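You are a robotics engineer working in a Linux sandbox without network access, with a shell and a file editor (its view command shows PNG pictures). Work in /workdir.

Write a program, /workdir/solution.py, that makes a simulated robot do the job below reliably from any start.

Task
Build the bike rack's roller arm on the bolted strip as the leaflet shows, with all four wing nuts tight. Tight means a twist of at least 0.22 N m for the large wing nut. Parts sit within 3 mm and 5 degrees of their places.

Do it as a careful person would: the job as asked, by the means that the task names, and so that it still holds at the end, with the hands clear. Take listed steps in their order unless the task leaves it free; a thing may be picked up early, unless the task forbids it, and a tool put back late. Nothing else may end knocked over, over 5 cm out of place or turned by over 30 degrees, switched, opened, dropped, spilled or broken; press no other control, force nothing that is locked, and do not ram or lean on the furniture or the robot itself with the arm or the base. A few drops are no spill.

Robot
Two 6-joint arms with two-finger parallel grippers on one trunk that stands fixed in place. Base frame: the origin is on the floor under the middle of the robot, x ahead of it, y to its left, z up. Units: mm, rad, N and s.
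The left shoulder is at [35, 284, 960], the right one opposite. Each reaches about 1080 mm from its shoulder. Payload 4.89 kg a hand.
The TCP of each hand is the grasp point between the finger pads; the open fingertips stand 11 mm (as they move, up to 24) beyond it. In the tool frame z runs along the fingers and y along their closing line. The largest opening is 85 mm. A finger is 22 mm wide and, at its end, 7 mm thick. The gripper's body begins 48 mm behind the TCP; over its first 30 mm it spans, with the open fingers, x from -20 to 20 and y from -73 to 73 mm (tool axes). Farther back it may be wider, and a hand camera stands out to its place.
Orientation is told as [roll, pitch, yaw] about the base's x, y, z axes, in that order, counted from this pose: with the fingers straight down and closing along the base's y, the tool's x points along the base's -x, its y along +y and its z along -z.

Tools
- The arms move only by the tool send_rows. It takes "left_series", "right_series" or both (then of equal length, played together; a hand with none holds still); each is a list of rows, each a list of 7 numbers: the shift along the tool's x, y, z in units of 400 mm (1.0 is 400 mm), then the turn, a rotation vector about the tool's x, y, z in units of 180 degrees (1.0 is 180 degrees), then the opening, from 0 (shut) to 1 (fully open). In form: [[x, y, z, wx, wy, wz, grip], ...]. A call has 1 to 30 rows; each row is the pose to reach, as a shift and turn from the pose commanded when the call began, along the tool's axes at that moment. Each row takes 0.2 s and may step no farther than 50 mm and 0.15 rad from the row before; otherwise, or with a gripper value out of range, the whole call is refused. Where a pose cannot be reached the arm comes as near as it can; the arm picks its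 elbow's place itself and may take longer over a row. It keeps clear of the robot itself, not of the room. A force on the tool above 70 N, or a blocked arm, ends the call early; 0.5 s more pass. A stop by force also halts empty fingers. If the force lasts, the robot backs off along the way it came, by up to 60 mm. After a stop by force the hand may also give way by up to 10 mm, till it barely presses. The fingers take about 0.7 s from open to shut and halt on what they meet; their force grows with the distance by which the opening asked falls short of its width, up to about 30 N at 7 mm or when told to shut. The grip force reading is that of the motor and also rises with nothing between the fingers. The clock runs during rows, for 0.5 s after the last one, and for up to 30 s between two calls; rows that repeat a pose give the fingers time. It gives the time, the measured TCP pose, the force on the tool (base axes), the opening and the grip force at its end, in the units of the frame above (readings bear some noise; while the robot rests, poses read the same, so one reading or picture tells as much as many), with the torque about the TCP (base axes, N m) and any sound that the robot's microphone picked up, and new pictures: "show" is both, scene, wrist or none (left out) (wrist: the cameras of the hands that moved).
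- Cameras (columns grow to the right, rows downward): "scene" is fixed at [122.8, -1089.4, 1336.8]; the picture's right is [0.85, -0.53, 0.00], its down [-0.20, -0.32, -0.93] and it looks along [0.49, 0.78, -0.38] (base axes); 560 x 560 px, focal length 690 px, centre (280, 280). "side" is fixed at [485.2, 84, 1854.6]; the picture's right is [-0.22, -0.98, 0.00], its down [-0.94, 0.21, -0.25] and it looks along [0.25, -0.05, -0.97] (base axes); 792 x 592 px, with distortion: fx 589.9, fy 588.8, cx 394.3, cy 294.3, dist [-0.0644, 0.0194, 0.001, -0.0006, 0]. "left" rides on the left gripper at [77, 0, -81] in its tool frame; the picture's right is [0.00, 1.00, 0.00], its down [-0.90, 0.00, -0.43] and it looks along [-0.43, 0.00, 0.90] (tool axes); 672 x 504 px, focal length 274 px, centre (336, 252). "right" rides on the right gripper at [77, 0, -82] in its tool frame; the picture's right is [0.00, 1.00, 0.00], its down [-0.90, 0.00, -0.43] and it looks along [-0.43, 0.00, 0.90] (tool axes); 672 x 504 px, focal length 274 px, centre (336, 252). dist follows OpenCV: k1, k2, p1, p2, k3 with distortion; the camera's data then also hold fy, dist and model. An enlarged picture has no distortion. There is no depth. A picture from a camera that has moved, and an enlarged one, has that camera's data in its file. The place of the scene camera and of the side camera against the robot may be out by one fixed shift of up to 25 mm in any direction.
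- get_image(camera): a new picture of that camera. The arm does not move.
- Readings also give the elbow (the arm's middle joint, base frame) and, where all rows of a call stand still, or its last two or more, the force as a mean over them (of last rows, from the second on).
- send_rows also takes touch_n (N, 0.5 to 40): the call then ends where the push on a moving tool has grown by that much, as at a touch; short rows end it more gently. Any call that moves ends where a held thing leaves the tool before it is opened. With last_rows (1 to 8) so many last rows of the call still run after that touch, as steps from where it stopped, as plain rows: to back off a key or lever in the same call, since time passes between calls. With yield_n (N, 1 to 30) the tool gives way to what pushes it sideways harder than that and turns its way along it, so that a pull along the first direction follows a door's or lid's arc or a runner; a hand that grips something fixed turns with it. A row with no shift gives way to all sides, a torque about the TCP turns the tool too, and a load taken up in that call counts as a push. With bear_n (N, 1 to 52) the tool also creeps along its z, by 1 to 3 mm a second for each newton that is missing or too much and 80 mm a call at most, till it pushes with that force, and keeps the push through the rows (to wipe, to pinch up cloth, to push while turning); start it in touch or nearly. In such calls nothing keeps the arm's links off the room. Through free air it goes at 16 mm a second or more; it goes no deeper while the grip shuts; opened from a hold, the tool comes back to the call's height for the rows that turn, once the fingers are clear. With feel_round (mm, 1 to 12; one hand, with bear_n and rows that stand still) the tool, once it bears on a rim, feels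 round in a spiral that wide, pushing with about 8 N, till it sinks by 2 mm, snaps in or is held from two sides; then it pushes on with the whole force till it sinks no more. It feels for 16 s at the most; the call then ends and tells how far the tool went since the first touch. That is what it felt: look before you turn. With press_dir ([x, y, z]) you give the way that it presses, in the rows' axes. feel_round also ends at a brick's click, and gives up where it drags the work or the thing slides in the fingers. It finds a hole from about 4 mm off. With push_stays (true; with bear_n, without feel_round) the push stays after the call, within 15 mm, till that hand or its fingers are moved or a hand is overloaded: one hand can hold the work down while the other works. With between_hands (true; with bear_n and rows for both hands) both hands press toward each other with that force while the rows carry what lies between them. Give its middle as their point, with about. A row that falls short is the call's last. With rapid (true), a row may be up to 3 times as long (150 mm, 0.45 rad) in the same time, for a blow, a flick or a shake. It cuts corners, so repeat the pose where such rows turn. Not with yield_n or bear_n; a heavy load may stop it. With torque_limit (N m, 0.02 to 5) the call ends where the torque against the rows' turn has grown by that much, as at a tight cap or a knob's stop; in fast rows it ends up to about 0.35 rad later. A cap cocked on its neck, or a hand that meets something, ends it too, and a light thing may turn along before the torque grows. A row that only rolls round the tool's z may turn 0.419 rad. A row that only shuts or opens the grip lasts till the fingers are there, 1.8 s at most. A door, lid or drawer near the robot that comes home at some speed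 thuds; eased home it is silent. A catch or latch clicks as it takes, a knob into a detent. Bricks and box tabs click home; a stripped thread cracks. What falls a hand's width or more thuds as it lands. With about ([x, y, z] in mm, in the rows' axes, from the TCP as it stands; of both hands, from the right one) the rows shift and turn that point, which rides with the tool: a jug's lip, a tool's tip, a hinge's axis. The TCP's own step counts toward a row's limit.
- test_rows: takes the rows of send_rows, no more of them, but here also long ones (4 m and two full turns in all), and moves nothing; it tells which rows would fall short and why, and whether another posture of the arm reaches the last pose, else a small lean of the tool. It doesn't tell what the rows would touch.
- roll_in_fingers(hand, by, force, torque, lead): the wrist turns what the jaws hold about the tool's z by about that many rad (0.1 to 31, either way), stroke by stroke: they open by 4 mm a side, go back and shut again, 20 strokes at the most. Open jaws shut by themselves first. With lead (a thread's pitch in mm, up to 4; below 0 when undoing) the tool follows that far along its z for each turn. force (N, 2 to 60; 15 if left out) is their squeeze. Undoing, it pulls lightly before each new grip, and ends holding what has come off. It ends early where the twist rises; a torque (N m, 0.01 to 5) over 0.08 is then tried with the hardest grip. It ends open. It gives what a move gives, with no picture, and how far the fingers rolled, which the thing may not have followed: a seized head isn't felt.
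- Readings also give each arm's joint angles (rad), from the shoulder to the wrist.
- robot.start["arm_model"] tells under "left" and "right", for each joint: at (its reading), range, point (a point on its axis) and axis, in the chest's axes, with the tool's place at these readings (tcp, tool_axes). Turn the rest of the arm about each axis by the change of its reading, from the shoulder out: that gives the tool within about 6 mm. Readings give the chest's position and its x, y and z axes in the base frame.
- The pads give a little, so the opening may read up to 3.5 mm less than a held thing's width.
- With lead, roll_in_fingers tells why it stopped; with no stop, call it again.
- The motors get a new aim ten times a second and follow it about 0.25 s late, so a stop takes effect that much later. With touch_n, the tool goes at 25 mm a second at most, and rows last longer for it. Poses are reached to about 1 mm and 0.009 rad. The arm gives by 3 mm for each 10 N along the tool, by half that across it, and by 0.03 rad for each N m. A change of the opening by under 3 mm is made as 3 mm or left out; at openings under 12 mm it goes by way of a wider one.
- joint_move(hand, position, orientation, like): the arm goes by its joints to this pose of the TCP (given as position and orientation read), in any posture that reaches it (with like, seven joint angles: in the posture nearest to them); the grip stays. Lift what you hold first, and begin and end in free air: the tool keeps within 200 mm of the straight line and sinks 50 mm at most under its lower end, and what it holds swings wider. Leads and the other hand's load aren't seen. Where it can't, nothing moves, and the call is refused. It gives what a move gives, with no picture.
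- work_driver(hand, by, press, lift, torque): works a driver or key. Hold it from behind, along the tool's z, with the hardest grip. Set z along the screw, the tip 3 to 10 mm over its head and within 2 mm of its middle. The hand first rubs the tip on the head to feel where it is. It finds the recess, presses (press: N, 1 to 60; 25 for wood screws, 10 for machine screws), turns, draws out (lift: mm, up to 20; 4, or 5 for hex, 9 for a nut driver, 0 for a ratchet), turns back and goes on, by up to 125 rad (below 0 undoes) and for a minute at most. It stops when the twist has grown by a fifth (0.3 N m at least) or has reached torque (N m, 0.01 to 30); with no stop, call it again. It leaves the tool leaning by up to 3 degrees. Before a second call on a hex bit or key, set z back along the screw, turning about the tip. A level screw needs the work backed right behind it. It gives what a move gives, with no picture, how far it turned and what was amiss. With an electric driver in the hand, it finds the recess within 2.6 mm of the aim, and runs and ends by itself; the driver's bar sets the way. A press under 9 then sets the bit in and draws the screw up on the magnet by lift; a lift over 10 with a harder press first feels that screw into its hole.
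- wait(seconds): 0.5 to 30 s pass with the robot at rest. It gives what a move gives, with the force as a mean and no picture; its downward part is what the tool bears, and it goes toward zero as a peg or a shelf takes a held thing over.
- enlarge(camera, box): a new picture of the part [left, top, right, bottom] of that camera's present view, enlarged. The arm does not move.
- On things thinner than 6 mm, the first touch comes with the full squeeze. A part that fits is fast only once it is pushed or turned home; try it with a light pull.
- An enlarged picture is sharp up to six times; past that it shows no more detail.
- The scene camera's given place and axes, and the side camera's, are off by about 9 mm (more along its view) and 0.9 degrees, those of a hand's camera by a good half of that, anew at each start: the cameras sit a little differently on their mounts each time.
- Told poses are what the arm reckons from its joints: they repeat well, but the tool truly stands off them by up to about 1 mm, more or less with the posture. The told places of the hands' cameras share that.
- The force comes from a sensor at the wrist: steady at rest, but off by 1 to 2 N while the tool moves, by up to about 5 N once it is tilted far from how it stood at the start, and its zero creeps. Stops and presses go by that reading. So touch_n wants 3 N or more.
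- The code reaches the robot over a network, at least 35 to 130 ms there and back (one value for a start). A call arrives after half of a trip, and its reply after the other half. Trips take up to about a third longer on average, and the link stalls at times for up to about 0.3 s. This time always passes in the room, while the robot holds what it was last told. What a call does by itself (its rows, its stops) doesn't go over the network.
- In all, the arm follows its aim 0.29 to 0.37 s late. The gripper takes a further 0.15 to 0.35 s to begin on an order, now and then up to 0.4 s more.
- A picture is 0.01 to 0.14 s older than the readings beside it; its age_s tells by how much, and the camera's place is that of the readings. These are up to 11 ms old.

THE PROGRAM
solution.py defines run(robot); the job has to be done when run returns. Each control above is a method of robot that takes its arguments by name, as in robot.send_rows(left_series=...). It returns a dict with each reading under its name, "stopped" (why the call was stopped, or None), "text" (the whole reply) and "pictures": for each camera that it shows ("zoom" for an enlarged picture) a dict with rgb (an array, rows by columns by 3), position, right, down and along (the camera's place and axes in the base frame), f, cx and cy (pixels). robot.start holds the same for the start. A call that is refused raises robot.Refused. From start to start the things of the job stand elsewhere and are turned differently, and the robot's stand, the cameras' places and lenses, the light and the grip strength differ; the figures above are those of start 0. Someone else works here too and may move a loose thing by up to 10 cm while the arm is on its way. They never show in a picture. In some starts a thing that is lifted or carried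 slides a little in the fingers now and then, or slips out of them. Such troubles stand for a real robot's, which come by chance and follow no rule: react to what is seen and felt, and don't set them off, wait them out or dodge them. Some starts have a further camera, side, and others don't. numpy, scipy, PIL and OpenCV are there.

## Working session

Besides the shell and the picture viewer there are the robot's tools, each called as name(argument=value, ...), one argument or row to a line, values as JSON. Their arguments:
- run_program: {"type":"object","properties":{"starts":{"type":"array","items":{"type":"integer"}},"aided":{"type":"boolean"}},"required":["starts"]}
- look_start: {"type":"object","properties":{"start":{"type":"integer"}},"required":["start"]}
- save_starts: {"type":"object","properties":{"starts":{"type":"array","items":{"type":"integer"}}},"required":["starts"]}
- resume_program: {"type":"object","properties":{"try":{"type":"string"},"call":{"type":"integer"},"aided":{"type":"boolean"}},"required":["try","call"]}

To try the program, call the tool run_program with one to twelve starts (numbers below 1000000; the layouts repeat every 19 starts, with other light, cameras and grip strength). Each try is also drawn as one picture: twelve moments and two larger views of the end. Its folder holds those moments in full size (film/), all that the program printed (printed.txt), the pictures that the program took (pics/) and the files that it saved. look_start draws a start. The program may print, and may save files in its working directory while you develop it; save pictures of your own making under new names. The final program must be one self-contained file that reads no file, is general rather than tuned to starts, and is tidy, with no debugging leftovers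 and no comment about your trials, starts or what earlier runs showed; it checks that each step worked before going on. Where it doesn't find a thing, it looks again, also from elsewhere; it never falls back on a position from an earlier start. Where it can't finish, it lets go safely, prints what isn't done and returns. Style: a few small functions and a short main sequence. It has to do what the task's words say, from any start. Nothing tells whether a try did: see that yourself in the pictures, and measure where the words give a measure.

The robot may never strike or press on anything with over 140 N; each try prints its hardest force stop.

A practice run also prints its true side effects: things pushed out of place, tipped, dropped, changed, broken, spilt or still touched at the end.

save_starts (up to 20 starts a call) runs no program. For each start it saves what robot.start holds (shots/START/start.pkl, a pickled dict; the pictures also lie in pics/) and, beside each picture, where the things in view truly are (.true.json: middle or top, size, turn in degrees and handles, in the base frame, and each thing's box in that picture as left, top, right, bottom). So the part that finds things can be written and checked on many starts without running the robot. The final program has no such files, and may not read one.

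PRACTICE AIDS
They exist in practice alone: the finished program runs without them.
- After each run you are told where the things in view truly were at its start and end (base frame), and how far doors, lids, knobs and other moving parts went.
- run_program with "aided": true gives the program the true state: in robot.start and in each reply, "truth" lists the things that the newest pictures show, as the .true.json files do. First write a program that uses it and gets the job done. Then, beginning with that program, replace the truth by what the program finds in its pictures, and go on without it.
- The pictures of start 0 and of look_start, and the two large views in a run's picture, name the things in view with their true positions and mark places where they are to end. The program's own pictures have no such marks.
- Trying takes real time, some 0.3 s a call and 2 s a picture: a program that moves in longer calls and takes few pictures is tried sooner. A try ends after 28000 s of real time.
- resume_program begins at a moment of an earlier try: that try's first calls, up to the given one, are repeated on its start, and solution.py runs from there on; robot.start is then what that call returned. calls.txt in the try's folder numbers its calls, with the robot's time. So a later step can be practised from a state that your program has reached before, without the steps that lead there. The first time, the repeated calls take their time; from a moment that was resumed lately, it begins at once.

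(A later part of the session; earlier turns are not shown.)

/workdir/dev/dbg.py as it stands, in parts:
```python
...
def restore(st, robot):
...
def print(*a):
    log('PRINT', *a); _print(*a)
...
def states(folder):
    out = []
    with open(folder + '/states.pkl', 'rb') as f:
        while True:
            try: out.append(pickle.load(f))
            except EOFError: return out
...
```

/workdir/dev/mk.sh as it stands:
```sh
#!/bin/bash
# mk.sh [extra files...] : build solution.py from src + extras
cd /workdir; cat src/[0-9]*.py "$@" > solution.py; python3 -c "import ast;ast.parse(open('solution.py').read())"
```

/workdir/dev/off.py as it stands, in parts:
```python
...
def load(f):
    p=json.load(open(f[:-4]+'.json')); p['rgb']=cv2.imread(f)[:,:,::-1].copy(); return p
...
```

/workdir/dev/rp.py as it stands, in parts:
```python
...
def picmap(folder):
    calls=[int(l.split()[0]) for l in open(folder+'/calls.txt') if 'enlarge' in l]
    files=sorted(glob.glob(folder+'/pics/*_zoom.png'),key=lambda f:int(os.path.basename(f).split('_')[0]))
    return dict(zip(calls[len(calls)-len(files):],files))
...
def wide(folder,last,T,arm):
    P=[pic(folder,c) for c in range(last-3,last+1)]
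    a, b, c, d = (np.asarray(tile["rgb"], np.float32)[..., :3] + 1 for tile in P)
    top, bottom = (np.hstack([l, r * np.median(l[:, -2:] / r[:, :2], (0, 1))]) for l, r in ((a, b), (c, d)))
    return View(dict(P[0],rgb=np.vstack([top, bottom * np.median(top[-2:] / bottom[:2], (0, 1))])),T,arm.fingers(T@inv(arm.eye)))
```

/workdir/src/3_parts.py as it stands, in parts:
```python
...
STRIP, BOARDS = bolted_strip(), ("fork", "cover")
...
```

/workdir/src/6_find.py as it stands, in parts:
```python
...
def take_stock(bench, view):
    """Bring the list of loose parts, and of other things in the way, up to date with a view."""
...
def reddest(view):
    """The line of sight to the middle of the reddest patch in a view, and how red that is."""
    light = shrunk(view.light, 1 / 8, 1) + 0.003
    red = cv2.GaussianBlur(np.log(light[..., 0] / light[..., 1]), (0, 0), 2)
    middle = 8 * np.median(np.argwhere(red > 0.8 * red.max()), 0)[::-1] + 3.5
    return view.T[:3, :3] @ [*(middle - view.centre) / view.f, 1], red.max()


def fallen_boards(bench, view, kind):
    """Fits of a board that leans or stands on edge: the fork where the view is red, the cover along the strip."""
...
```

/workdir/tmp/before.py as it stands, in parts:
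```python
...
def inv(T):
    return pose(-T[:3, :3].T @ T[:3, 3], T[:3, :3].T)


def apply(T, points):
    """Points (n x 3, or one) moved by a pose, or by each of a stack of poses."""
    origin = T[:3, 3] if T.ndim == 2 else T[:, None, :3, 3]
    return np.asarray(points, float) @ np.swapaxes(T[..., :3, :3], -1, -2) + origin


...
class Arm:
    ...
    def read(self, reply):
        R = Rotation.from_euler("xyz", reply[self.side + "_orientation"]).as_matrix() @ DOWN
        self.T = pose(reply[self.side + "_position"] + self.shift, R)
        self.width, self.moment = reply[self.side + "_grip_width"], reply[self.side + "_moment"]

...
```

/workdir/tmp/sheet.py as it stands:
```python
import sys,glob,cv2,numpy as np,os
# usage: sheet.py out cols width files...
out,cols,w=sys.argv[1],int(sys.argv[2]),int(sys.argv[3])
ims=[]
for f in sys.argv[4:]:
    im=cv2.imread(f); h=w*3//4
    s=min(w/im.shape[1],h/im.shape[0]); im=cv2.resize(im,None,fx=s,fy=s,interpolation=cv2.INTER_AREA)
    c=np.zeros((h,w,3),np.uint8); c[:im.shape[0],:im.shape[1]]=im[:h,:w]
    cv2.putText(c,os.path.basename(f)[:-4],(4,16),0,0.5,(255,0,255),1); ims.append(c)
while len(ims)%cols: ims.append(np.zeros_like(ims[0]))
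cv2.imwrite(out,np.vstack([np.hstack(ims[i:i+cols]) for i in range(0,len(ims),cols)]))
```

```bash
cd /workdir && export OMP_NUM_THREADS=1 && cat > tmp/smoke.py <<'EOF'
exec(open('dev/rp.py').read())
f='runs/028_start179'; S=states(f)
st=[s for s in S if s['tag']=='stock'][1]
b=restore(st,None); arm=b.arms[1]; v=wide(f,st['call'],st['view'],arm)
take_stock(b,v); print([(p.kind,round(p.share,2)) for p in b.loose])
print(reddest(v)); b.loose=[p for p in b.loose if p.kind not in BOARDS]
for k in BOARDS: t=time.time(); print(k,[(round(p.share,2),apply(inv(b.frame),p.centre).round()) for p in fallen_boards(b,v,k)][:3],time.time()-t)
EOF
timeout 500 python3 tmp/smoke.py; timeout 100 python3 dev/g1.py 028_start181:870,35; for d in runs/02[1-8]_start*; do n=${d##*start}; if [ $n -lt 5000 ]; then grep -hE "left the fingers|turned in the fingers" $d/printed.txt; fi; done | sort | uniq -c; ls -d runs/02[1-8]_start* | sed 's/.*start//' | awk '$1<5000' | wc -l
```

```text
[('cover', np.float64(0.92)), ('fork', np.float64(0.8)), ('washer', np.float64(0.89)), ('washer', np.float64(0.89)), ('washer', np.float64(0.85)), ('washer', np.float64(0.8)), ('roller', np.float64(0.83)), ('roller', np.float64(0.8)), ('flange', np.float64(0.71)), ('flange', np.float64(0.82)), ('flange', np.float64(0.78)), ('flange', np.float64(0.77)), ('nut', np.float64(0.65)), ('nut', np.float64(0.65)), ('nut', np.float64(0.74)), ('spacer', np.float64(0.85)), ('spacer', np.float64(0.84)), ('spacer', np.float64(0.89)), ('spacer', np.float64(0.86)), ('nut', np.float64(0.51))]
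(array([ 0.49, -0.61, -0.87]), np.float32(0.6163402))
fork [] 0.02261638641357422
cover [] 15.044838190078735
028_start181:870,35: co0:131 n> n> n> n> 19s
      4 Trying again: the flange left the fingers.
      1 Trying again: the fork left the fingers.
     20 Trying again: the nut left the fingers.
      1 Trying again: the roller left the fingers.
      4 Trying again: the spacer left the fingers.
47grep: runs/022_start16/printed.txt: No such file or directory
```

```bash
cd /workdir && bash dev/mk.sh && cp -r src src_029 && cp solution.py final_029.py && tail -32 solution.py
```

```text
            if troubles > 9 or any(arm.load for arm in bench.arms):
                break
            suspects = [plan.part] if plan.part else [part for part in bench.loose if part.kind == seat.kind]
            with suppress(Mishap):
                survey(bench, (plan.part or seat).kind, [part.centre for part in suspects])
    raise Mishap(f"no {seat.kind} could be put on")


def clear_hands(bench):
    empty_hands(bench)
    for arm in sorted(bench.arms, key=lambda arm: -norm((arm.T - arm.home)[:3, 3])):
        with suppress(Mishap):
            travel(bench, arm, arm.home)


def run(robot):
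    try:
        bench = find_bench(Arm(robot, "left"), Arm(robot, "right"))
    except Mishap as trouble:
        print(f"Nothing is built: {trouble}.")
        return
    try:
        for seat in SEATS:
            fill(bench, seat)
            bench.mounted.append(seat)
        slack = sum(not try_nut(bench, arm, tool) for arm, tool in bench.screwed)
        print(f"Not done: {slack} wing nuts are not tight." if slack else
              "The roller arm is built and its wing nuts are tight.")
    except Mishap as trouble:
        missing = ", ".join(seat.kind for seat in SEATS[len(bench.mounted):])
        print(f"Not done: {trouble}. Still to do: {missing or 'checking the wing nuts'}.")
    clear_hands(bench)
```

run_program(
  starts=[183,184,185,186,187,188,189,190,191,192,193,194],
)

```text
start 183: the program ran to its end; ended at 1350 s after 606 calls; force stops 0; side effects: none; picture: runs/029_start183/film.png
truly, at the start (base frame, mm): tyre flange middle [589.0, 382.0, 756.0], turned -146.0 degrees; tyre flange middle [759.0, 380.0, 756.0], turned 89.0 degrees; oiled roller middle [665.0, 150.0, 782.0], turned 88.0 degrees; tyre flange middle [634.0, 230.0, 756.0], turned 29.0 degrees; tyre flange middle [744.0, 301.0, 756.0], turned 18.0 degrees; oiled roller middle [713.0, 37.0, 782.0], turned 156.0 degrees; short spacer middle [599.0, -489.0, 767.0], turned -71.0 degrees; short spacer middle [855.0, -419.0, 767.0], turned -90.0 degrees; short spacer middle [660.0, -463.0, 767.0], turned -18.0 degrees; short spacer middle [875.0, -502.0, 767.0], turned 77.0 degrees; tyre fork middle [842.0, 265.0, 771.0], turned -90.0 degrees; cover strip middle [870.0, -65.0, 771.0], turned -90.0 degrees; wide washer middle [770.0, -300.0, 765.0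], turned -90.0 degrees; wide washer middle [770.0, -355.0, 765.0], turned -90.0 degrees; wide washer middle [770.0, -410.0, 765.0], turned -90.0 degrees; wide washer middle [770.0, -465.0, 765.0], turned -90.0 degrees
truly, at the end (base frame, mm): tyre flange middle [769.0, -206.0, 839.0], turned -47.0 degrees; tyre flange middle [770.0, 77.0, 839.0], turned 59.0 degrees; oiled roller middle [771.0, -205.0, 805.0], turned 53.0 degrees; tyre flange middle [771.0, 78.0, 771.0], turned 32.0 degrees; tyre flange middle [770.0, -206.0, 771.0], turned 121.0 degrees; oiled roller middle [771.0, 77.0, 805.0], turned 158.0 degrees; short spacer middle [769.0, -109.0, 828.0], turned -45.0 degrees; short spacer middle [770.0, -20.0, 782.0], turned -90.0 degrees; short spacer middle [770.0, -110.0, 782.0], turned -2.0 degrees; short spacer middle [770.0, -20.0, 828.0], turned 90.0 degrees; tyre fork middle [737.0, -64.0, 805.0], turned -90.0 degrees; cover strip middle [770.0, -65.0, 851.0], turned -90.0 degrees; wide washer middle [771.0, 77.0, 860.0], turned 178.0 degrees; wide washer middle [770.0, -19.0, 860.0], turned -79.0 degrees; wide washer middle [770.0, -109.0, 860.0], turned -58.0 degrees; wide washer middle [769.0, -206.0, 860.0], turned -106.0 degrees
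The roller arm is built and its wing nuts are tight.

start 184: the program ran to its end; ended at 1399 s after 644 calls; force stops 0; side effects: none; picture: runs/029_start184/film.png
truly, at the start (base frame, mm): tyre flange middle [561.0, 48.0, 756.0], turned 111.0 degrees; tyre flange middle [714.0, 289.0, 756.0], turned 75.0 degrees; oiled roller middle [659.0, 175.0, 782.0], turned 126.0 degrees; tyre flange middle [556.0, 321.0, 756.0], turned 33.0 degrees; tyre flange middle [533.0, 143.0, 755.0], turned -171.0 degrees; oiled roller middle [794.0, 182.0, 782.0], turned 4.0 degrees; short spacer middle [805.0, -245.0, 767.0], turned -90.0 degrees; short spacer middle [622.0, -293.0, 767.0], turned 178.0 degrees; short spacer middle [790.0, -343.0, 767.0], turned -76.0 degrees; short spacer middle [656.0, -456.0, 767.0], turned -77.0 degrees; tyre fork middle [792.0, 315.0, 771.0], turned -90.0 degrees; cover strip middle [820.0, -15.0, 771.0], turned -90.0 degrees; wide washer middle [720.0, -250.0, 765.0], turned -90.0 degrees; wide washer middle [720.0, -305.0, 765.0], turned -90.0 degrees; wide washer middle [720.0, -360.0, 765.0], turned -90.0 degrees; wide washer middle [720.0, -415.0, 765.0], turned -90.0 degrees
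truly, at the end (base frame, mm): tyre flange middle [720.0, -157.0, 771.0], turned 93.0 degrees; tyre flange middle [721.0, 126.0, 771.0], turned 61.0 degrees; oiled roller middle [722.0, 126.0, 805.0], turned 132.0 degrees; tyre flange middle [721.0, 126.0, 839.0], turned 10.0 degrees; tyre flange middle [720.0, -157.0, 839.0], turned 160.0 degrees; oiled roller middle [721.0, -158.0, 805.0], turned -13.0 degrees; short spacer middle [721.0, 30.0, 782.0], turned -45.0 degrees; short spacer middle [720.0, -61.0, 782.0], turned 179.0 degrees; short spacer middle [720.0, 30.0, 828.0], turned -45.0 degrees; short spacer middle [720.0, -61.0, 828.0], turned -45.0 degrees; tyre fork middle [687.0, -15.0, 805.0], turned -90.0 degrees; cover strip middle [719.0, -15.0, 851.0], turned -90.0 degrees; wide washer middle [721.0, 126.0, 860.0], turned -140.0 degrees; wide washer middle [720.0, 30.0, 860.0], turned -90.0 degrees; wide washer middle [719.0, -61.0, 860.0], turned -77.0 degrees; wide washer middle [719.0, -157.0, 860.0], turned -90.0 degrees
Trying again: the spacer left the fingers.
Trying again: no nut can be taken.
The roller arm is built and its wing nuts are tight.

start 185: the program ran to its end; ended at 1666 s after 742 calls; force stops 0; side effects: none; picture: runs/029_start185/film.png
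truly, at the start (base frame, mm): tyre flange middle [630.0, 303.0, 752.0], turned -70.0 degrees; tyre flange middle [724.0, 260.0, 756.0], turned -173.0 degrees; oiled roller middle [760.0, -86.0, 782.0], turned 53.0 degrees; tyre flange middle [654.0, -50.0, 756.0], turned 175.0 degrees; tyre flange middle [810.0, 131.0, 756.0], turned 89.0 degrees; oiled roller middle [717.0, 62.0, 782.0], turned -5.0 degrees; short spacer middle [968.0, -448.0, 763.0], turned -11.0 degrees; short spacer middle [800.0, -617.0, 767.0], turned -80.0 degrees; short spacer middle [905.0, -457.0, 767.0], turned -90.0 degrees; short spacer middle [869.0, -572.0, 767.0], turned -11.0 degrees; tyre fork middle [892.0, 165.0, 771.0], turned -90.0 degrees; cover strip middle [920.0, -165.0, 771.0], turned -90.0 degrees; wide washer middle [820.0, -400.0, 765.0], turned -90.0 degrees; wide washer middle [820.0, -455.0, 765.0], turned -90.0 degrees; wide washer middle [820.0, -510.0, 765.0], turned -90.0 degrees; wide washer middle [820.0, -565.0, 765.0], turned -90.0 degrees
truly, at the end (base frame, mm): tyre flange middle [820.0, -306.0, 839.0], turned 8.0 degrees; tyre flange middle [821.0, -24.0, 839.0], turned 174.0 degrees; oiled roller middle [821.0, -24.0, 805.0], turned 38.0 degrees; tyre flange middle [820.0, -307.0, 771.0], turned 165.0 degrees; tyre flange middle [820.0, -24.0, 771.0], turned 87.0 degrees; oiled roller middle [820.0, -307.0, 805.0], turned -37.0 degrees; short spacer middle [820.0, -211.0, 828.0], turned 90.0 degrees; short spacer middle [820.0, -120.0, 828.0], turned -45.0 degrees; short spacer middle [820.0, -120.0, 782.0], turned -90.0 degrees; short spacer middle [819.0, -210.0, 782.0], turned -1.0 degrees; tyre fork middle [788.0, -166.0, 805.0], turned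 -90.0 degrees; cover strip middle [821.0, -166.0, 851.0], turned -90.0 degrees; wide washer middle [821.0, -24.0, 860.0], turned -131.0 degrees; wide washer middle [820.0, -120.0, 860.0], turned -92.0 degrees; wide washer middle [820.0, -211.0, 860.0], turned -83.0 degrees; wide washer middle [820.0, -307.0, 860.0], turned -91.0 degrees
Trying again: the roller left the fingers.
Trying again: the spacer does not go down its bolt.
Trying again: the nut left the fingers.
The roller arm is built and its wing nuts are tight.

start 186: the program ran to its end; ended at 1372 s after 613 calls; force stops 0; side effects: none; picture: runs/029_start186/film.png
truly, at the start (base frame, mm): tyre flange middle [562.0, 423.0, 756.0], turned 30.0 degrees; tyre flange middle [680.0, 395.0, 756.0], turned -90.0 degrees; oiled roller middle [617.0, 214.0, 782.0], turned -49.0 degrees; tyre flange middle [556.0, 313.0, 756.0], turned -169.0 degrees; tyre flange middle [761.0, 429.0, 756.0], turned 1.0 degrees; oiled roller middle [653.0, 52.0, 782.0], turned 177.0 degrees; short spacer middle [570.0, -96.0, 767.0], turned 163.0 degrees; short spacer middle [810.0, -338.0, 767.0], turned 83.0 degrees; short spacer middle [653.0, -367.0, 767.0], turned 129.0 degrees; short spacer middle [829.0, -431.0, 767.0], turned 150.0 degrees; tyre fork middle [792.0, 315.0, 771.0], turned -90.0 degrees; cover strip middle [820.0, -15.0, 771.0], turned -90.0 degrees; wide washer middle [720.0, -250.0, 765.0], turned -90.0 degrees; wide washer middle [720.0, -305.0, 765.0], turned -90.0 degrees; wide washer middle [720.0, -360.0, 765.0], turned -90.0 degrees; wide washer middle [720.0, -415.0, 765.0], turned -90.0 degrees
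truly, at the end (base frame, mm): tyre flange middle [720.0, -156.0, 839.0], turned 16.0 degrees; tyre flange middle [719.0, -156.0, 771.0], turned -135.0 degrees; oiled roller middle [720.0, -155.0, 805.0], turned -78.0 degrees; tyre flange middle [721.0, 127.0, 771.0], turned 174.0 degrees; tyre flange middle [720.0, 127.0, 839.0], turned -30.0 degrees; oiled roller middle [721.0, 128.0, 805.0], turned 167.0 degrees; short spacer middle [720.0, 30.0, 782.0], turned 180.0 degrees; short spacer middle [720.0, -60.0, 782.0], turned 90.0 degrees; short spacer middle [721.0, 30.0, 828.0], turned 180.0 degrees; short spacer middle [720.0, -60.0, 828.0], turned 179.0 degrees; tyre fork middle [687.0, -14.0, 805.0], turned -90.0 degrees; cover strip middle [719.0, -14.0, 851.0], turned -90.0 degrees; wide washer middle [720.0, -60.0, 860.0], turned -68.0 degrees; wide washer middle [720.0, 127.0, 860.0], turned -93.0 degrees; wide washer middle [720.0, -156.0, 860.0], turned -69.0 degrees; wide washer middle [720.0, 31.0, 860.0], turned -61.0 degrees
The roller arm is built and its wing nuts are tight.

start 187: the program ran to its end; ended at 1425 s after 615 calls; force stops 0; side effects: none; picture: runs/029_start187/film.png
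truly, at the start (base frame, mm): tyre flange middle [854.0, 329.0, 756.0], turned 53.0 degrees; tyre flange middle [699.0, 336.0, 756.0], turned -33.0 degrees; oiled roller middle [688.0, 63.0, 782.0], turned 136.0 degrees; tyre flange middle [680.0, 171.0, 756.0], turned 94.0 degrees; tyre flange middle [790.0, 172.0, 756.0], turned -109.0 degrees; oiled roller middle [729.0, 3.0, 782.0], turned -81.0 degrees; short spacer middle [672.0, -333.0, 767.0], turned 115.0 degrees; short spacer middle [905.0, -469.0, 767.0], turned -90.0 degrees; short spacer middle [871.0, -366.0, 767.0], turned 65.0 degrees; short spacer middle [770.0, -563.0, 767.0], turned 42.0 degrees; tyre fork middle [892.0, 215.0, 771.0], turned -90.0 degrees; cover strip middle [920.0, -115.0, 771.0], turned -90.0 degrees; wide washer middle [820.0, -350.0, 765.0], turned -90.0 degrees; wide washer middle [820.0, -405.0, 765.0], turned -90.0 degrees; wide washer middle [820.0, -460.0, 765.0], turned -90.0 degrees; wide washer middle [820.0, -515.0, 765.0], turned -90.0 degrees
truly, at the end (base frame, mm): tyre flange middle [821.0, 26.0, 839.0], turned 39.0 degrees; tyre flange middle [820.0, -256.0, 839.0], turned 90.0 degrees; oiled roller middle [820.0, -256.0, 805.0], turned 107.0 degrees; tyre flange middle [820.0, -256.0, 771.0], turned 65.0 degrees; tyre flange middle [820.0, 27.0, 771.0], turned -120.0 degrees; oiled roller middle [820.0, 27.0, 805.0], turned -69.0 degrees; short spacer middle [820.0, -160.0, 782.0], turned 134.0 degrees; short spacer middle [820.0, -70.0, 828.0], turned -90.0 degrees; short spacer middle [820.0, -70.0, 782.0], turned 92.0 degrees; short spacer middle [819.0, -160.0, 828.0], turned 45.0 degrees; tyre fork middle [788.0, -115.0, 805.0], turned -90.0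 degrees; cover strip middle [821.0, -116.0, 851.0], turned -90.0 degrees; wide washer middle [821.0, 26.0, 860.0], turned -180.0 degrees; wide washer middle [820.0, -70.0, 860.0], turned -90.0 degrees; wide washer middle [819.0, -160.0, 860.0], turned -75.0 degrees; wide washer middle [820.0, -256.0, 860.0], turned -89.0 degrees
The roller arm is built and its wing nuts are tight.

start 188: the program ran to its end; ended at 1900 s after 684 calls; force stops 0; side effects: arm nut0 on the floor; picture: runs/029_start188/film.png
truly, at the start (base frame, mm): tyre flange middle [869.0, 271.0, 756.0], turned -74.0 degrees; tyre flange middle [692.0, 223.0, 756.0], turned 44.0 degrees; oiled roller middle [692.0, 52.0, 782.0], turned -27.0 degrees; tyre flange middle [668.0, 145.0, 756.0], turned -169.0 degrees; tyre flange middle [653.0, -121.0, 756.0], turned -159.0 degrees; oiled roller middle [752.0, 17.0, 782.0], turned 99.0 degrees; short spacer middle [745.0, -380.0, 767.0], turned -4.0 degrees; short spacer middle [934.0, -523.0, 767.0], turned -26.0 degrees; short spacer middle [767.0, -538.0, 767.0], turned 103.0 degrees; short spacer middle [871.0, -490.0, 767.0], turned 63.0 degrees; tyre fork middle [892.0, 165.0, 771.0], turned -90.0 degrees; cover strip middle [920.0, -165.0, 771.0], turned -90.0 degrees; wide washer middle [820.0, -400.0, 765.0], turned -90.0 degrees; wide washer middle [820.0, -455.0, 765.0], turned -90.0 degrees; wide washer middle [820.0, -510.0, 765.0], turned -90.0 degrees; wide washer middle [820.0, -565.0, 765.0], turned -90.0 degrees
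truly, at the end (base frame, mm): tyre flange middle [819.0, -307.0, 839.0], turned 127.0 degrees; tyre flange middle [821.0, -24.0, 839.0], turned 17.0 degrees; oiled roller middle [820.0, -307.0, 805.0], turned -67.0 degrees; tyre flange middle [819.0, -307.0, 771.0], turned 166.0 degrees; tyre flange middle [821.0, -24.0, 771.0], turned -155.0 degrees; oiled roller middle [821.0, -24.0, 805.0], turned 93.0 degrees; short spacer middle [821.0, -210.0, 828.0], turned 90.0 degrees; short spacer middle [821.0, -120.0, 828.0], turned 0.0 degrees; short spacer middle [820.0, -211.0, 782.0], turned 135.0 degrees; short spacer middle [821.0, -121.0, 782.0], turned 91.0 degrees; tyre fork middle [788.0, -166.0, 805.0], turned -90.0 degrees; cover strip middle [821.0, -166.0, 851.0], turned -90.0 degrees; wide washer middle [821.0, -24.0, 860.0], turned -169.0 degrees; wide washer middle [821.0, -121.0, 860.0], turned -92.0 degrees; wide washer middle [820.0, -211.0, 860.0], turned -72.0 degrees; wide washer middle [819.0, -307.0, 860.0], turned -71.0 degrees
Trying again: the roller is not where it was.
Trying again: the spacer left the fingers.
Trying again: the spacer left the fingers.
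Trying again: the nut left the fingers.
Trying again: no nut can be taken.
Trying again: no nut can be taken.
Trying again: no nut can be taken.
Not done: no nut could be put on. Still to do: nut.

start 189: the program ran to its end; ended at 1409 s after 646 calls; force stops 0; side effects: none; picture: runs/029_start189/film.png
truly, at the start (base frame, mm): tyre flange middle [734.0, 260.0, 756.0], turned -12.0 degrees; tyre flange middle [729.0, 335.0, 756.0], turned 105.0 degrees; oiled roller middle [636.0, 59.0, 782.0], turned -112.0 degrees; tyre flange middle [843.0, 334.0, 756.0], turned 12.0 degrees; tyre flange middle [766.0, 183.0, 756.0], turned 88.0 degrees; oiled roller middle [666.0, -24.0, 782.0], turned 46.0 degrees; short spacer middle [707.0, -353.0, 767.0], turned 157.0 degrees; short spacer middle [824.0, -456.0, 767.0], turned 121.0 degrees; short spacer middle [893.0, -407.0, 767.0], turned 115.0 degrees; short spacer middle [874.0, -528.0, 767.0], turned 151.0 degrees; tyre fork middle [842.0, 215.0, 771.0], turned -90.0 degrees; cover strip middle [870.0, -115.0, 771.0], turned -90.0 degrees; wide washer middle [770.0, -350.0, 765.0], turned -90.0 degrees; wide washer middle [770.0, -405.0, 765.0], turned -90.0 degrees; wide washer middle [770.0, -460.0, 765.0], turned -90.0 degrees; wide washer middle [770.0, -515.0, 765.0], turned -90.0 degrees
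truly, at the end (base frame, mm): tyre flange middle [771.0, 27.0, 771.0], turned -32.0 degrees; tyre flange middle [771.0, 26.0, 839.0], turned 89.0 degrees; oiled roller middle [771.0, -257.0, 805.0], turned 164.0 degrees; tyre flange middle [770.0, -257.0, 839.0], turned 159.0 degrees; tyre flange middle [770.0, -257.0, 771.0], turned 75.0 degrees; oiled roller middle [772.0, 26.0, 805.0], turned 63.0 degrees; short spacer middle [771.0, -70.0, 782.0], turned 180.0 degrees; short spacer middle [771.0, -71.0, 828.0], turned 135.0 degrees; short spacer middle [771.0, -161.0, 782.0], turned 135.0 degrees; short spacer middle [771.0, -161.0, 828.0], turned 180.0 degrees; tyre fork middle [738.0, -115.0, 805.0], turned -90.0 degrees; cover strip middle [771.0, -116.0, 851.0], turned -90.0 degrees; wide washer middle [771.0, 26.0, 860.0], turned -180.0 degrees; wide washer middle [771.0, -70.0, 860.0], turned -89.0 degrees; wide washer middle [770.0, -160.0, 860.0], turned -76.0 degrees; wide washer middle [770.0, -257.0, 860.0], turned -89.0 degrees
Trying again: the roller left the fingers.
The roller arm is built and its wing nuts are tight.

start 190: the program ran to its end; ended at 1371 s after 607 calls; force stops 0; side effects: none; picture: runs/029_start190/film.png
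truly, at the start (base frame, mm): tyre flange middle [864.0, 449.0, 755.0], turned -12.0 degrees; tyre flange middle [645.0, 376.0, 756.0], turned 98.0 degrees; oiled roller middle [704.0, 74.0, 782.0], turned -45.0 degrees; tyre flange middle [778.0, 444.0, 756.0], turned 74.0 degrees; tyre flange middle [716.0, 355.0, 756.0], turned 101.0 degrees; oiled roller middle [762.0, 165.0, 782.0], turned -85.0 degrees; short spacer middle [683.0, -68.0, 767.0], turned -25.0 degrees; short spacer middle [749.0, -363.0, 767.0], turned 145.0 degrees; short spacer middle [930.0, -441.0, 767.0], turned 2.0 degrees; short spacer middle [751.0, -455.0, 767.0], turned -22.0 degrees; tyre fork middle [892.0, 315.0, 771.0], turned -90.0 degrees; cover strip middle [920.0, -15.0, 771.0], turned -90.0 degrees; wide washer middle [820.0, -250.0, 765.0], turned -90.0 degrees; wide washer middle [820.0, -305.0, 765.0], turned -90.0 degrees; wide washer middle [820.0, -360.0, 765.0], turned -90.0 degrees; wide washer middle [820.0, -415.0, 765.0], turned -90.0 degrees
truly, at the end (base frame, mm): tyre flange middle [820.0, -156.0, 839.0], turned -98.0 degrees; tyre flange middle [820.0, -156.0, 771.0], turned -137.0 degrees; oiled roller middle [820.0, -156.0, 805.0], turned -62.0 degrees; tyre flange middle [821.0, 127.0, 839.0], turned 42.0 degrees; tyre flange middle [821.0, 127.0, 771.0], turned 91.0 degrees; oiled roller middle [821.0, 127.0, 805.0], turned -87.0 degrees; short spacer middle [819.0, 30.0, 782.0], turned 1.0 degrees; short spacer middle [820.0, -60.0, 782.0], turned 133.0 degrees; short spacer middle [820.0, 31.0, 828.0], turned 0.0 degrees; short spacer middle [820.0, -59.0, 828.0], turned 0.0 degrees; tyre fork middle [787.0, -15.0, 805.0], turned -90.0 degrees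; cover strip middle [819.0, -14.0, 851.0], turned -90.0 degrees; wide washer middle [821.0, 127.0, 860.0], turned -180.0 degrees; wide washer middle [820.0, 30.0, 860.0], turned -90.0 degrees; wide washer middle [819.0, -60.0, 860.0], turned -73.0 degrees; wide washer middle [820.0, -155.0, 860.0], turned -90.0 degrees
The roller arm is built and its wing nuts are tight.

start 191: the program ran to its end; ended at 1365 s after 605 calls; force stops 0; side effects: none; picture: runs/029_start191/film.png
truly, at the start (base frame, mm): tyre flange middle [728.0, 294.0, 756.0], turned 54.0 degrees; tyre flange middle [829.0, 287.0, 756.0], turned -1.0 degrees; oiled roller middle [650.0, -18.0, 782.0], turned 73.0 degrees; tyre flange middle [592.0, 157.0, 756.0], turned 46.0 degrees; tyre flange middle [617.0, -84.0, 756.0], turned -18.0 degrees; oiled roller middle [714.0, -25.0, 782.0], turned -1.0 degrees; short spacer middle [825.0, -397.0, 767.0], turned -78.0 degrees; short spacer middle [836.0, -548.0, 767.0], turned 6.0 degrees; short spacer middle [855.0, -457.0, 767.0], turned -90.0 degrees; short spacer middle [887.0, -614.0, 767.0], turned -171.0 degrees; tyre fork middle [842.0, 165.0, 771.0], turned -90.0 degrees; cover strip middle [870.0, -165.0, 771.0], turned -90.0 degrees; wide washer middle [770.0, -400.0, 765.0], turned -90.0 degrees; wide washer middle [770.0, -455.0, 765.0], turned -90.0 degrees; wide washer middle [770.0, -510.0, 765.0], turned -90.0 degrees; wide washer middle [770.0, -565.0, 765.0], turned -90.0 degrees
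truly, at the end (base frame, mm): tyre flange middle [769.0, -307.0, 839.0], turned 176.0 degrees; tyre flange middle [770.0, -24.0, 839.0], turned -33.0 degrees; oiled roller middle [770.0, -307.0, 805.0], turned 37.0 degrees; tyre flange middle [770.0, -307.0, 771.0], turned 3.0 degrees; tyre flange middle [770.0, -23.0, 771.0], turned -23.0 degrees; oiled roller middle [771.0, -23.0, 805.0], turned -20.0 degrees; short spacer middle [770.0, -119.0, 782.0], turned -45.0 degrees; short spacer middle [770.0, -120.0, 828.0], turned 45.0 degrees; short spacer middle [770.0, -210.0, 782.0], turned -90.0 degrees; short spacer middle [770.0, -210.0, 828.0], turned -135.0 degrees; tyre fork middle [737.0, -165.0, 805.0], turned -90.0 degrees; cover strip middle [771.0, -166.0, 851.0], turned -90.0 degrees; wide washer middle [771.0, -24.0, 860.0], turned -122.0 degrees; wide washer middle [770.0, -121.0, 860.0], turned -91.0 degrees; wide washer middle [770.0, -210.0, 860.0], turned -77.0 degrees; wide washer middle [769.0, -307.0, 860.0], turned -89.0 degrees
Trying again: the roller is not where it was.
The roller arm is built and its wing nuts are tight.

start 192: the program ran to its end; ended at 1431 s after 647 calls; force stops 0; side effects: none; picture: runs/029_start192/film.png
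truly, at the start (base frame, mm): tyre flange middle [564.0, 284.0, 756.0], turned 64.0 degrees; tyre flange middle [664.0, 276.0, 756.0], turned -15.0 degrees; oiled roller middle [658.0, -83.0, 782.0], turned 68.0 degrees; tyre flange middle [547.0, 197.0, 756.0], turned -13.0 degrees; tyre flange middle [705.0, 202.0, 756.0], turned -74.0 degrees; oiled roller middle [639.0, -23.0, 782.0], turned -133.0 degrees; short spacer middle [541.0, -434.0, 767.0], turned 159.0 degrees; short spacer middle [796.0, -592.0, 767.0], turned 105.0 degrees; short spacer middle [805.0, -457.0, 767.0], turned -90.0 degrees; short spacer middle [661.0, -449.0, 767.0], turned 173.0 degrees; tyre fork middle [792.0, 165.0, 771.0], turned -90.0 degrees; cover strip middle [820.0, -165.0, 771.0], turned -90.0 degrees; wide washer middle [720.0, -400.0, 765.0], turned -90.0 degrees; wide washer middle [720.0, -455.0, 765.0], turned -90.0 degrees; wide washer middle [720.0, -510.0, 765.0], turned -90.0 degrees; wide washer middle [720.0, -565.0, 765.0], turned -90.0 degrees
truly, at the end (base frame, mm): tyre flange middle [720.0, -307.0, 839.0], turned 18.0 degrees; tyre flange middle [721.0, -24.0, 839.0], turned -43.0 degrees; oiled roller middle [720.0, -306.0, 805.0], turned 55.0 degrees; tyre flange middle [720.0, -306.0, 771.0], turned -50.0 degrees; tyre flange middle [721.0, -24.0, 771.0], turned -92.0 degrees; oiled roller middle [721.0, -24.0, 805.0], turned -131.0 degrees; short spacer middle [721.0, -120.0, 828.0], turned 180.0 degrees; short spacer middle [719.0, -210.0, 828.0], turned 135.0 degrees; short spacer middle [721.0, -210.0, 782.0], turned -89.0 degrees; short spacer middle [720.0, -120.0, 782.0], turned 179.0 degrees; tyre fork middle [687.0, -166.0, 805.0],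 turned -90.0 degrees; cover strip middle [721.0, -166.0, 851.0], turned -90.0 degrees; wide washer middle [721.0, -24.0, 860.0], turned -136.0 degrees; wide washer middle [721.0, -120.0, 860.0], turned -76.0 degrees; wide washer middle [720.0, -210.0, 860.0], turned -77.0 degrees; wide washer middle [720.0, -307.0, 860.0], turned -36.0 degrees
Trying again: the roller left the fingers.
Trying again: the nut left the fingers.
The roller arm is built and its wing nuts are tight.

start 193: the program ran to its end; ended at 1426 s after 631 calls; force stops 0; side effects: none; picture: runs/029_start193/film.png
truly, at the start (base frame, mm): tyre flange middle [544.0, 172.0, 756.0], turned -69.0 degrees; tyre flange middle [670.0, 389.0, 756.0], turned -54.0 degrees; oiled roller middle [651.0, 110.0, 782.0], turned 18.0 degrees; tyre flange middle [577.0, 92.0, 756.0], turned 174.0 degrees; tyre flange middle [559.0, 340.0, 756.0], turned -4.0 degrees; oiled roller middle [795.0, 140.0, 782.0], turned 122.0 degrees; short spacer middle [585.0, -222.0, 767.0], turned 57.0 degrees; short spacer middle [671.0, -414.0, 767.0], turned 160.0 degrees; short spacer middle [782.0, -378.0, 767.0], turned -161.0 degrees; short spacer middle [848.0, -500.0, 767.0], turned -167.0 degrees; tyre fork middle [792.0, 265.0, 771.0], turned -90.0 degrees; cover strip middle [820.0, -65.0, 771.0], turned -90.0 degrees; wide washer middle [720.0, -300.0, 765.0], turned -90.0 degrees; wide washer middle [720.0, -355.0, 765.0], turned -90.0 degrees; wide washer middle [720.0, -410.0, 765.0], turned -90.0 degrees; wide washer middle [720.0, -465.0, 765.0], turned -90.0 degrees
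truly, at the end (base frame, mm): tyre flange middle [720.0, -206.0, 771.0], turned -116.0 degrees; tyre flange middle [720.0, -205.0, 839.0], turned 5.0 degrees; oiled roller middle [721.0, 77.0, 805.0], turned 12.0 degrees; tyre flange middle [721.0, 77.0, 771.0], turned -179.0 degrees; tyre flange middle [721.0, 77.0, 839.0], turned -32.0 degrees; oiled roller middle [720.0, -205.0, 805.0], turned -154.0 degrees; short spacer middle [720.0, -20.0, 782.0], turned 46.0 degrees; short spacer middle [720.0, -19.0, 828.0], turned 180.0 degrees; short spacer middle [721.0, -109.0, 782.0], turned -135.0 degrees; short spacer middle [719.0, -110.0, 828.0], turned -135.0 degrees; tyre fork middle [687.0, -65.0, 805.0], turned -90.0 degrees; cover strip middle [720.0, -64.0, 851.0], turned -90.0 degrees; wide washer middle [721.0, 77.0, 860.0], turned 179.0 degrees; wide washer middle [720.0, -20.0, 860.0], turned -91.0 degrees; wide washer middle [720.0, -109.0, 860.0], turned -74.0 degrees; wide washer middle [720.0, -206.0, 860.0], turned -95.0 degrees
The roller arm is built and its wing nuts are tight.

start 194: the program ran to its end; ended at 1553 s after 688 calls; force stops 0; side effects: none; picture: runs/029_start194/film.png
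truly, at the start (base frame, mm): tyre flange middle [826.0, 315.0, 756.0], turned 22.0 degrees; tyre flange middle [737.0, 245.0, 756.0], turned -170.0 degrees; oiled roller middle [689.0, 67.0, 782.0], turned -70.0 degrees; tyre flange middle [636.0, 315.0, 756.0], turned 28.0 degrees; tyre flange middle [891.0, 412.0, 756.0], turned -43.0 degrees; oiled roller middle [719.0, 175.0, 782.0], turned 27.0 degrees; short spacer middle [623.0, -137.0, 763.0], turned -142.0 degrees; short spacer middle [905.0, -369.0, 767.0], turned -90.0 degrees; short spacer middle [929.0, -283.0, 767.0], turned -31.0 degrees; short spacer middle [909.0, -463.0, 767.0], turned 136.0 degrees; tyre fork middle [892.0, 315.0, 771.0], turned -90.0 degrees; cover strip middle [920.0, -15.0, 771.0], turned -90.0 degrees; wide washer middle [820.0, -250.0, 765.0], turned -90.0 degrees; wide washer middle [820.0, -305.0, 765.0], turned -90.0 degrees; wide washer middle [820.0, -360.0, 765.0], turned -90.0 degrees; wide washer middle [820.0, -415.0, 765.0], turned -90.0 degrees
truly, at the end (base frame, mm): tyre flange middle [820.0, 127.0, 839.0], turned 88.0 degrees; tyre flange middle [820.0, 127.0, 771.0], turned 146.0 degrees; oiled roller middle [820.0, -155.0, 805.0], turned -92.0 degrees; tyre flange middle [820.0, -156.0, 771.0], turned 121.0 degrees; tyre flange middle [819.0, -156.0, 839.0], turned 150.0 degrees; oiled roller middle [820.0, 127.0, 805.0], turned 21.0 degrees; short spacer middle [820.0, -60.0, 828.0], turned 133.0 degrees; short spacer middle [820.0, -60.0, 782.0], turned -91.0 degrees; short spacer middle [820.0, 31.0, 782.0], turned -46.0 degrees; short spacer middle [821.0, 31.0, 828.0], turned 135.0 degrees; tyre fork middle [787.0, -14.0, 805.0], turned -90.0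 degrees; cover strip middle [821.0, -15.0, 851.0], turned -90.0 degrees; wide washer middle [821.0, 127.0, 860.0], turned 166.0 degrees; wide washer middle [820.0, 31.0, 860.0], turned -77.0 degrees; wide washer middle [820.0, -59.0, 860.0], turned -77.0 degrees; wide washer middle [820.0, -156.0, 860.0], turned -106.0 degrees
The roller arm is built and its wing nuts are tight.
```

```bash
cd /workdir; ls runs/029_start188 runs/029_start188/film; grep -n "left the tool\|thud" runs/029_start188/calls.txt | cut -c1-300; sed -n 1,5p runs/029_start188/calls.txt | cut -c1-300
```

```text
runs/029_start188:
calls.txt
film
film.png
pics
printed.txt
solution.py

runs/029_start188/film:
00_0s.png
01_76s.png
02_138s.png
03_199s.png
04_282s.png
05_436s.png
06_601s.png
07_927s.png
08_1088s.png
09_1291s.png
10_1669s.png
11_1900s.png
1 3.3 s send_rows
2 5.8 s send_rows
3 5.8 s enlarge
4 8.4 s send_rows
5 8.5 s enlarge
```

View /workdir/runs/029_start188/film.png

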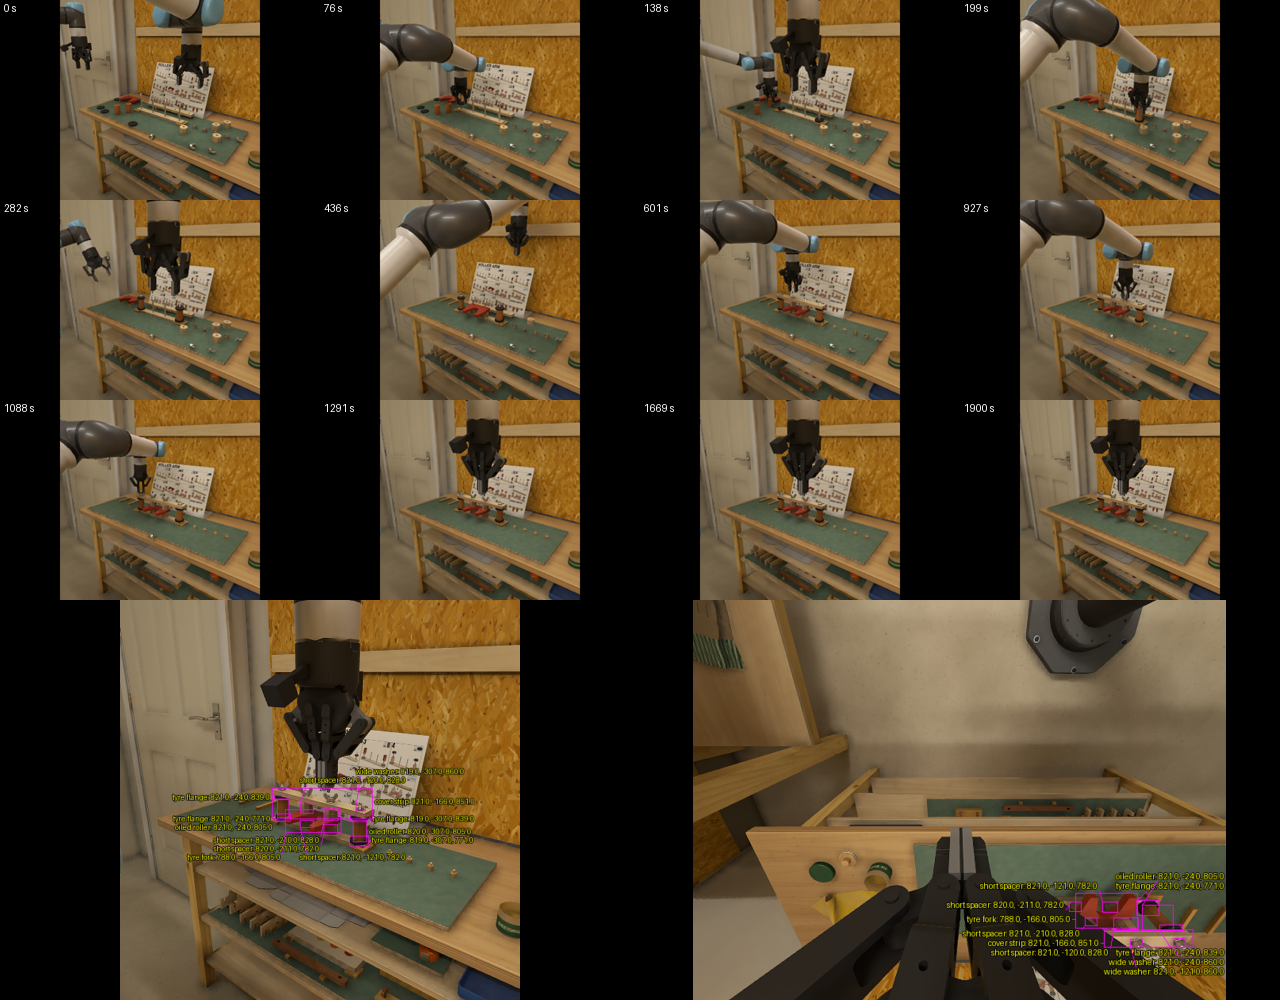

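```bash
cd /workdir && awk '$2>1150 && $2<1290' runs/029_start188/calls.txt | cut -c1-200 | awk '{printf "%s; ", $0}'; echo; cat > tmp/pm.py <<'EOF'
exec(open('dev/rp.py').read())
f='runs/'+sys.argv[1]; m=picmap(f); a,b=map(int,sys.argv[2:4])
for c in m:
    if a<=c<=b:
        j=json.load(open(m[c][:-4]+'.json')); print(c,os.path.basename(m[c]),np.round(j['position']),np.round(j['along'],2),round(j['f']))
EOF
python3 tmp/pm.py 029_start188 530 590
```

```text
519 1154.0 s send_rows; 520 1155.6 s send_rows; 521 1156.6 s send_rows; 522 1157.7 s send_rows; 523 1158.7 s send_rows; 524 1159.8 s send_rows; 525 1160.8 s send_rows; 526 1161.6 s send_rows; 527 1162.5 s send_rows; 528 1163.3 s send_rows; 529 1164.3 s send_rows; 530 1165.1 s send_rows; 531 1166.0 s send_rows; 532 1167.4 s send_rows; 533 1169.6 s send_rows; 534 1173.7 s send_rows; 535 1178.0 s send_rows; 536 1178.0 s enlarge; 537 1183.1 s send_rows; 538 1183.2 s enlarge; 539 1184.3 s send_rows; 540 1185.4 s send_rows; 541 1187.0 s send_rows; 542 1188.5 s send_rows; 543 1189.6 s send_rows; 544 1194.1 s send_rows; 545 1194.1 s enlarge; 546 1194.2 s enlarge; 547 1194.3 s enlarge; 548 1194.4 s enlarge; 549 1224.2 s send_rows; 550 1224.3 s enlarge; 551 1224.3 s enlarge; 552 1224.4 s enlarge; 553 1224.5 s enlarge; 554 1257.0 s send_rows; 555 1257.0 s enlarge; 556 1257.1 s enlarge; 557 1257.2 s enlarge; 558 1257.3 s enlarge; 
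536 588_zoom.png [ 527. -303.  917.] [ 0.68  0.03 -0.73] 1000
538 590_zoom.png [ 528. -310.  843.] [ 0.67  0.07 -0.74] 1142
545 597_zoom.png [ 561. -300. 1213.] [ 0.42  0.   -0.91] 868
546 598_zoom.png [ 561. -300. 1213.] [ 0.42  0.   -0.91] 868
547 599_zoom.png [ 561. -300. 1213.] [ 0.42  0.   -0.91] 868
548 600_zoom.png [ 561. -300. 1213.] [ 0.42  0.   -0.91] 868
550 603_zoom.png [ 571. -314. 1212.] [ 0.44  0.   -0.9 ] 868
551 604_zoom.png [ 571. -314. 1212.] [ 0.44  0.   -0.9 ] 868
552 605_zoom.png [ 571. -314. 1212.] [ 0.44  0.   -0.9 ] 868
553 606_zoom.png [ 571. -314. 1212.] [ 0.44  0.   -0.9 ] 868
555 608_zoom.png [ 717. -410. 1212.] [ 0.43  0.   -0.9 ] 868
556 609_zoom.png [ 717. -410. 1212.] [ 0.43  0.   -0.9 ] 868
557 610_zoom.png [ 717. -410. 1212.] [ 0.43  0.   -0.9 ] 868
558 611_zoom.png [ 717. -410. 1212.] [ 0.43  0.   -0.9 ] 868
561 615_zoom.png [ 572.  -14. 1213.] [ 0.43 -0.   -0.9 ] 868
562 616_zoom.png [ 572.  -14. 1213.] [ 0.43 -0.   -0.9 ] 868
563 617_zoom.png [ 572.  -14. 1213.] [ 0.43 -0.   -0.9 ] 868
564 618_zoom.png [ 572.  -14. 1213.] [ 0.43 -0.   -0.9 ] 868
567 621_zoom.png [ 777. -271. 1212.] [ 0.43  0.   -0.9 ] 868
568 622_zoom.png [ 777. -271. 1212.] [ 0.43  0.   -0.9 ] 868
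569 623_zoom.png [ 777. -271. 1212.] [ 0.43  0.   -0.9 ] 868
570 624_zoom.png [ 777. -271. 1212.] [ 0.43  0.   -0.9 ] 868
572 626_zoom.png [ 737. -126. 1213.] [ 0.43 -0.   -0.9 ] 868
573 627_zoom.png [ 737. -126. 1213.] [ 0.43 -0.   -0.9 ] 868
574 628_zoom.png [ 737. -126. 1213.] [ 0.43 -0.   -0.9 ] 868
575 629_zoom.png [ 737. -126. 1213.] [ 0.43 -0.   -0.9 ] 868
577 632_zoom.png [ 771. -606. 1213.] [ 0.43  0.   -0.9 ] 868
578 633_zoom.png [ 771. -606. 1213.] [ 0.43  0.   -0.9 ] 868
579 634_zoom.png [ 771. -606. 1213.] [ 0.43  0.   -0.9 ] 868
580 635_zoom.png [ 771. -606. 1213.] [ 0.43  0.   -0.9 ] 868
583 638_zoom.png [ 718.   81. 1216.] [ 0.43 -0.   -0.9 ] 868
584 639_zoom.png [ 718.   81. 1216.] [ 0.43 -0.   -0.9 ] 868
585 640_zoom.png [ 718.   81. 1216.] [ 0.43 -0.   -0.9 ] 868
586 641_zoom.png [ 718.   81. 1216.] [ 0.43 -0.   -0.9 ] 868
588 643_zoom.png [ 782.  289. 1213.] [ 0.43 -0.   -0.9 ] 868
589 644_zoom.png [ 782.  289. 1213.] [ 0.43 -0.   -0.9 ] 868
590 645_zoom.png [ 782.  289. 1213.] [ 0.43 -0.   -0.9 ] 868
```

```bash
cd /workdir && P=runs/029_start188/pics; python3 tmp/sheet.py tmp/s1.png 3 500 $P/588_zoom.png $P/590_zoom.png $P/597_zoom.png $P/598_zoom.png runs/029_start188/film/08_1088s.png runs/029_start188/film/09_1291s.png
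```

```text
(no output)
```

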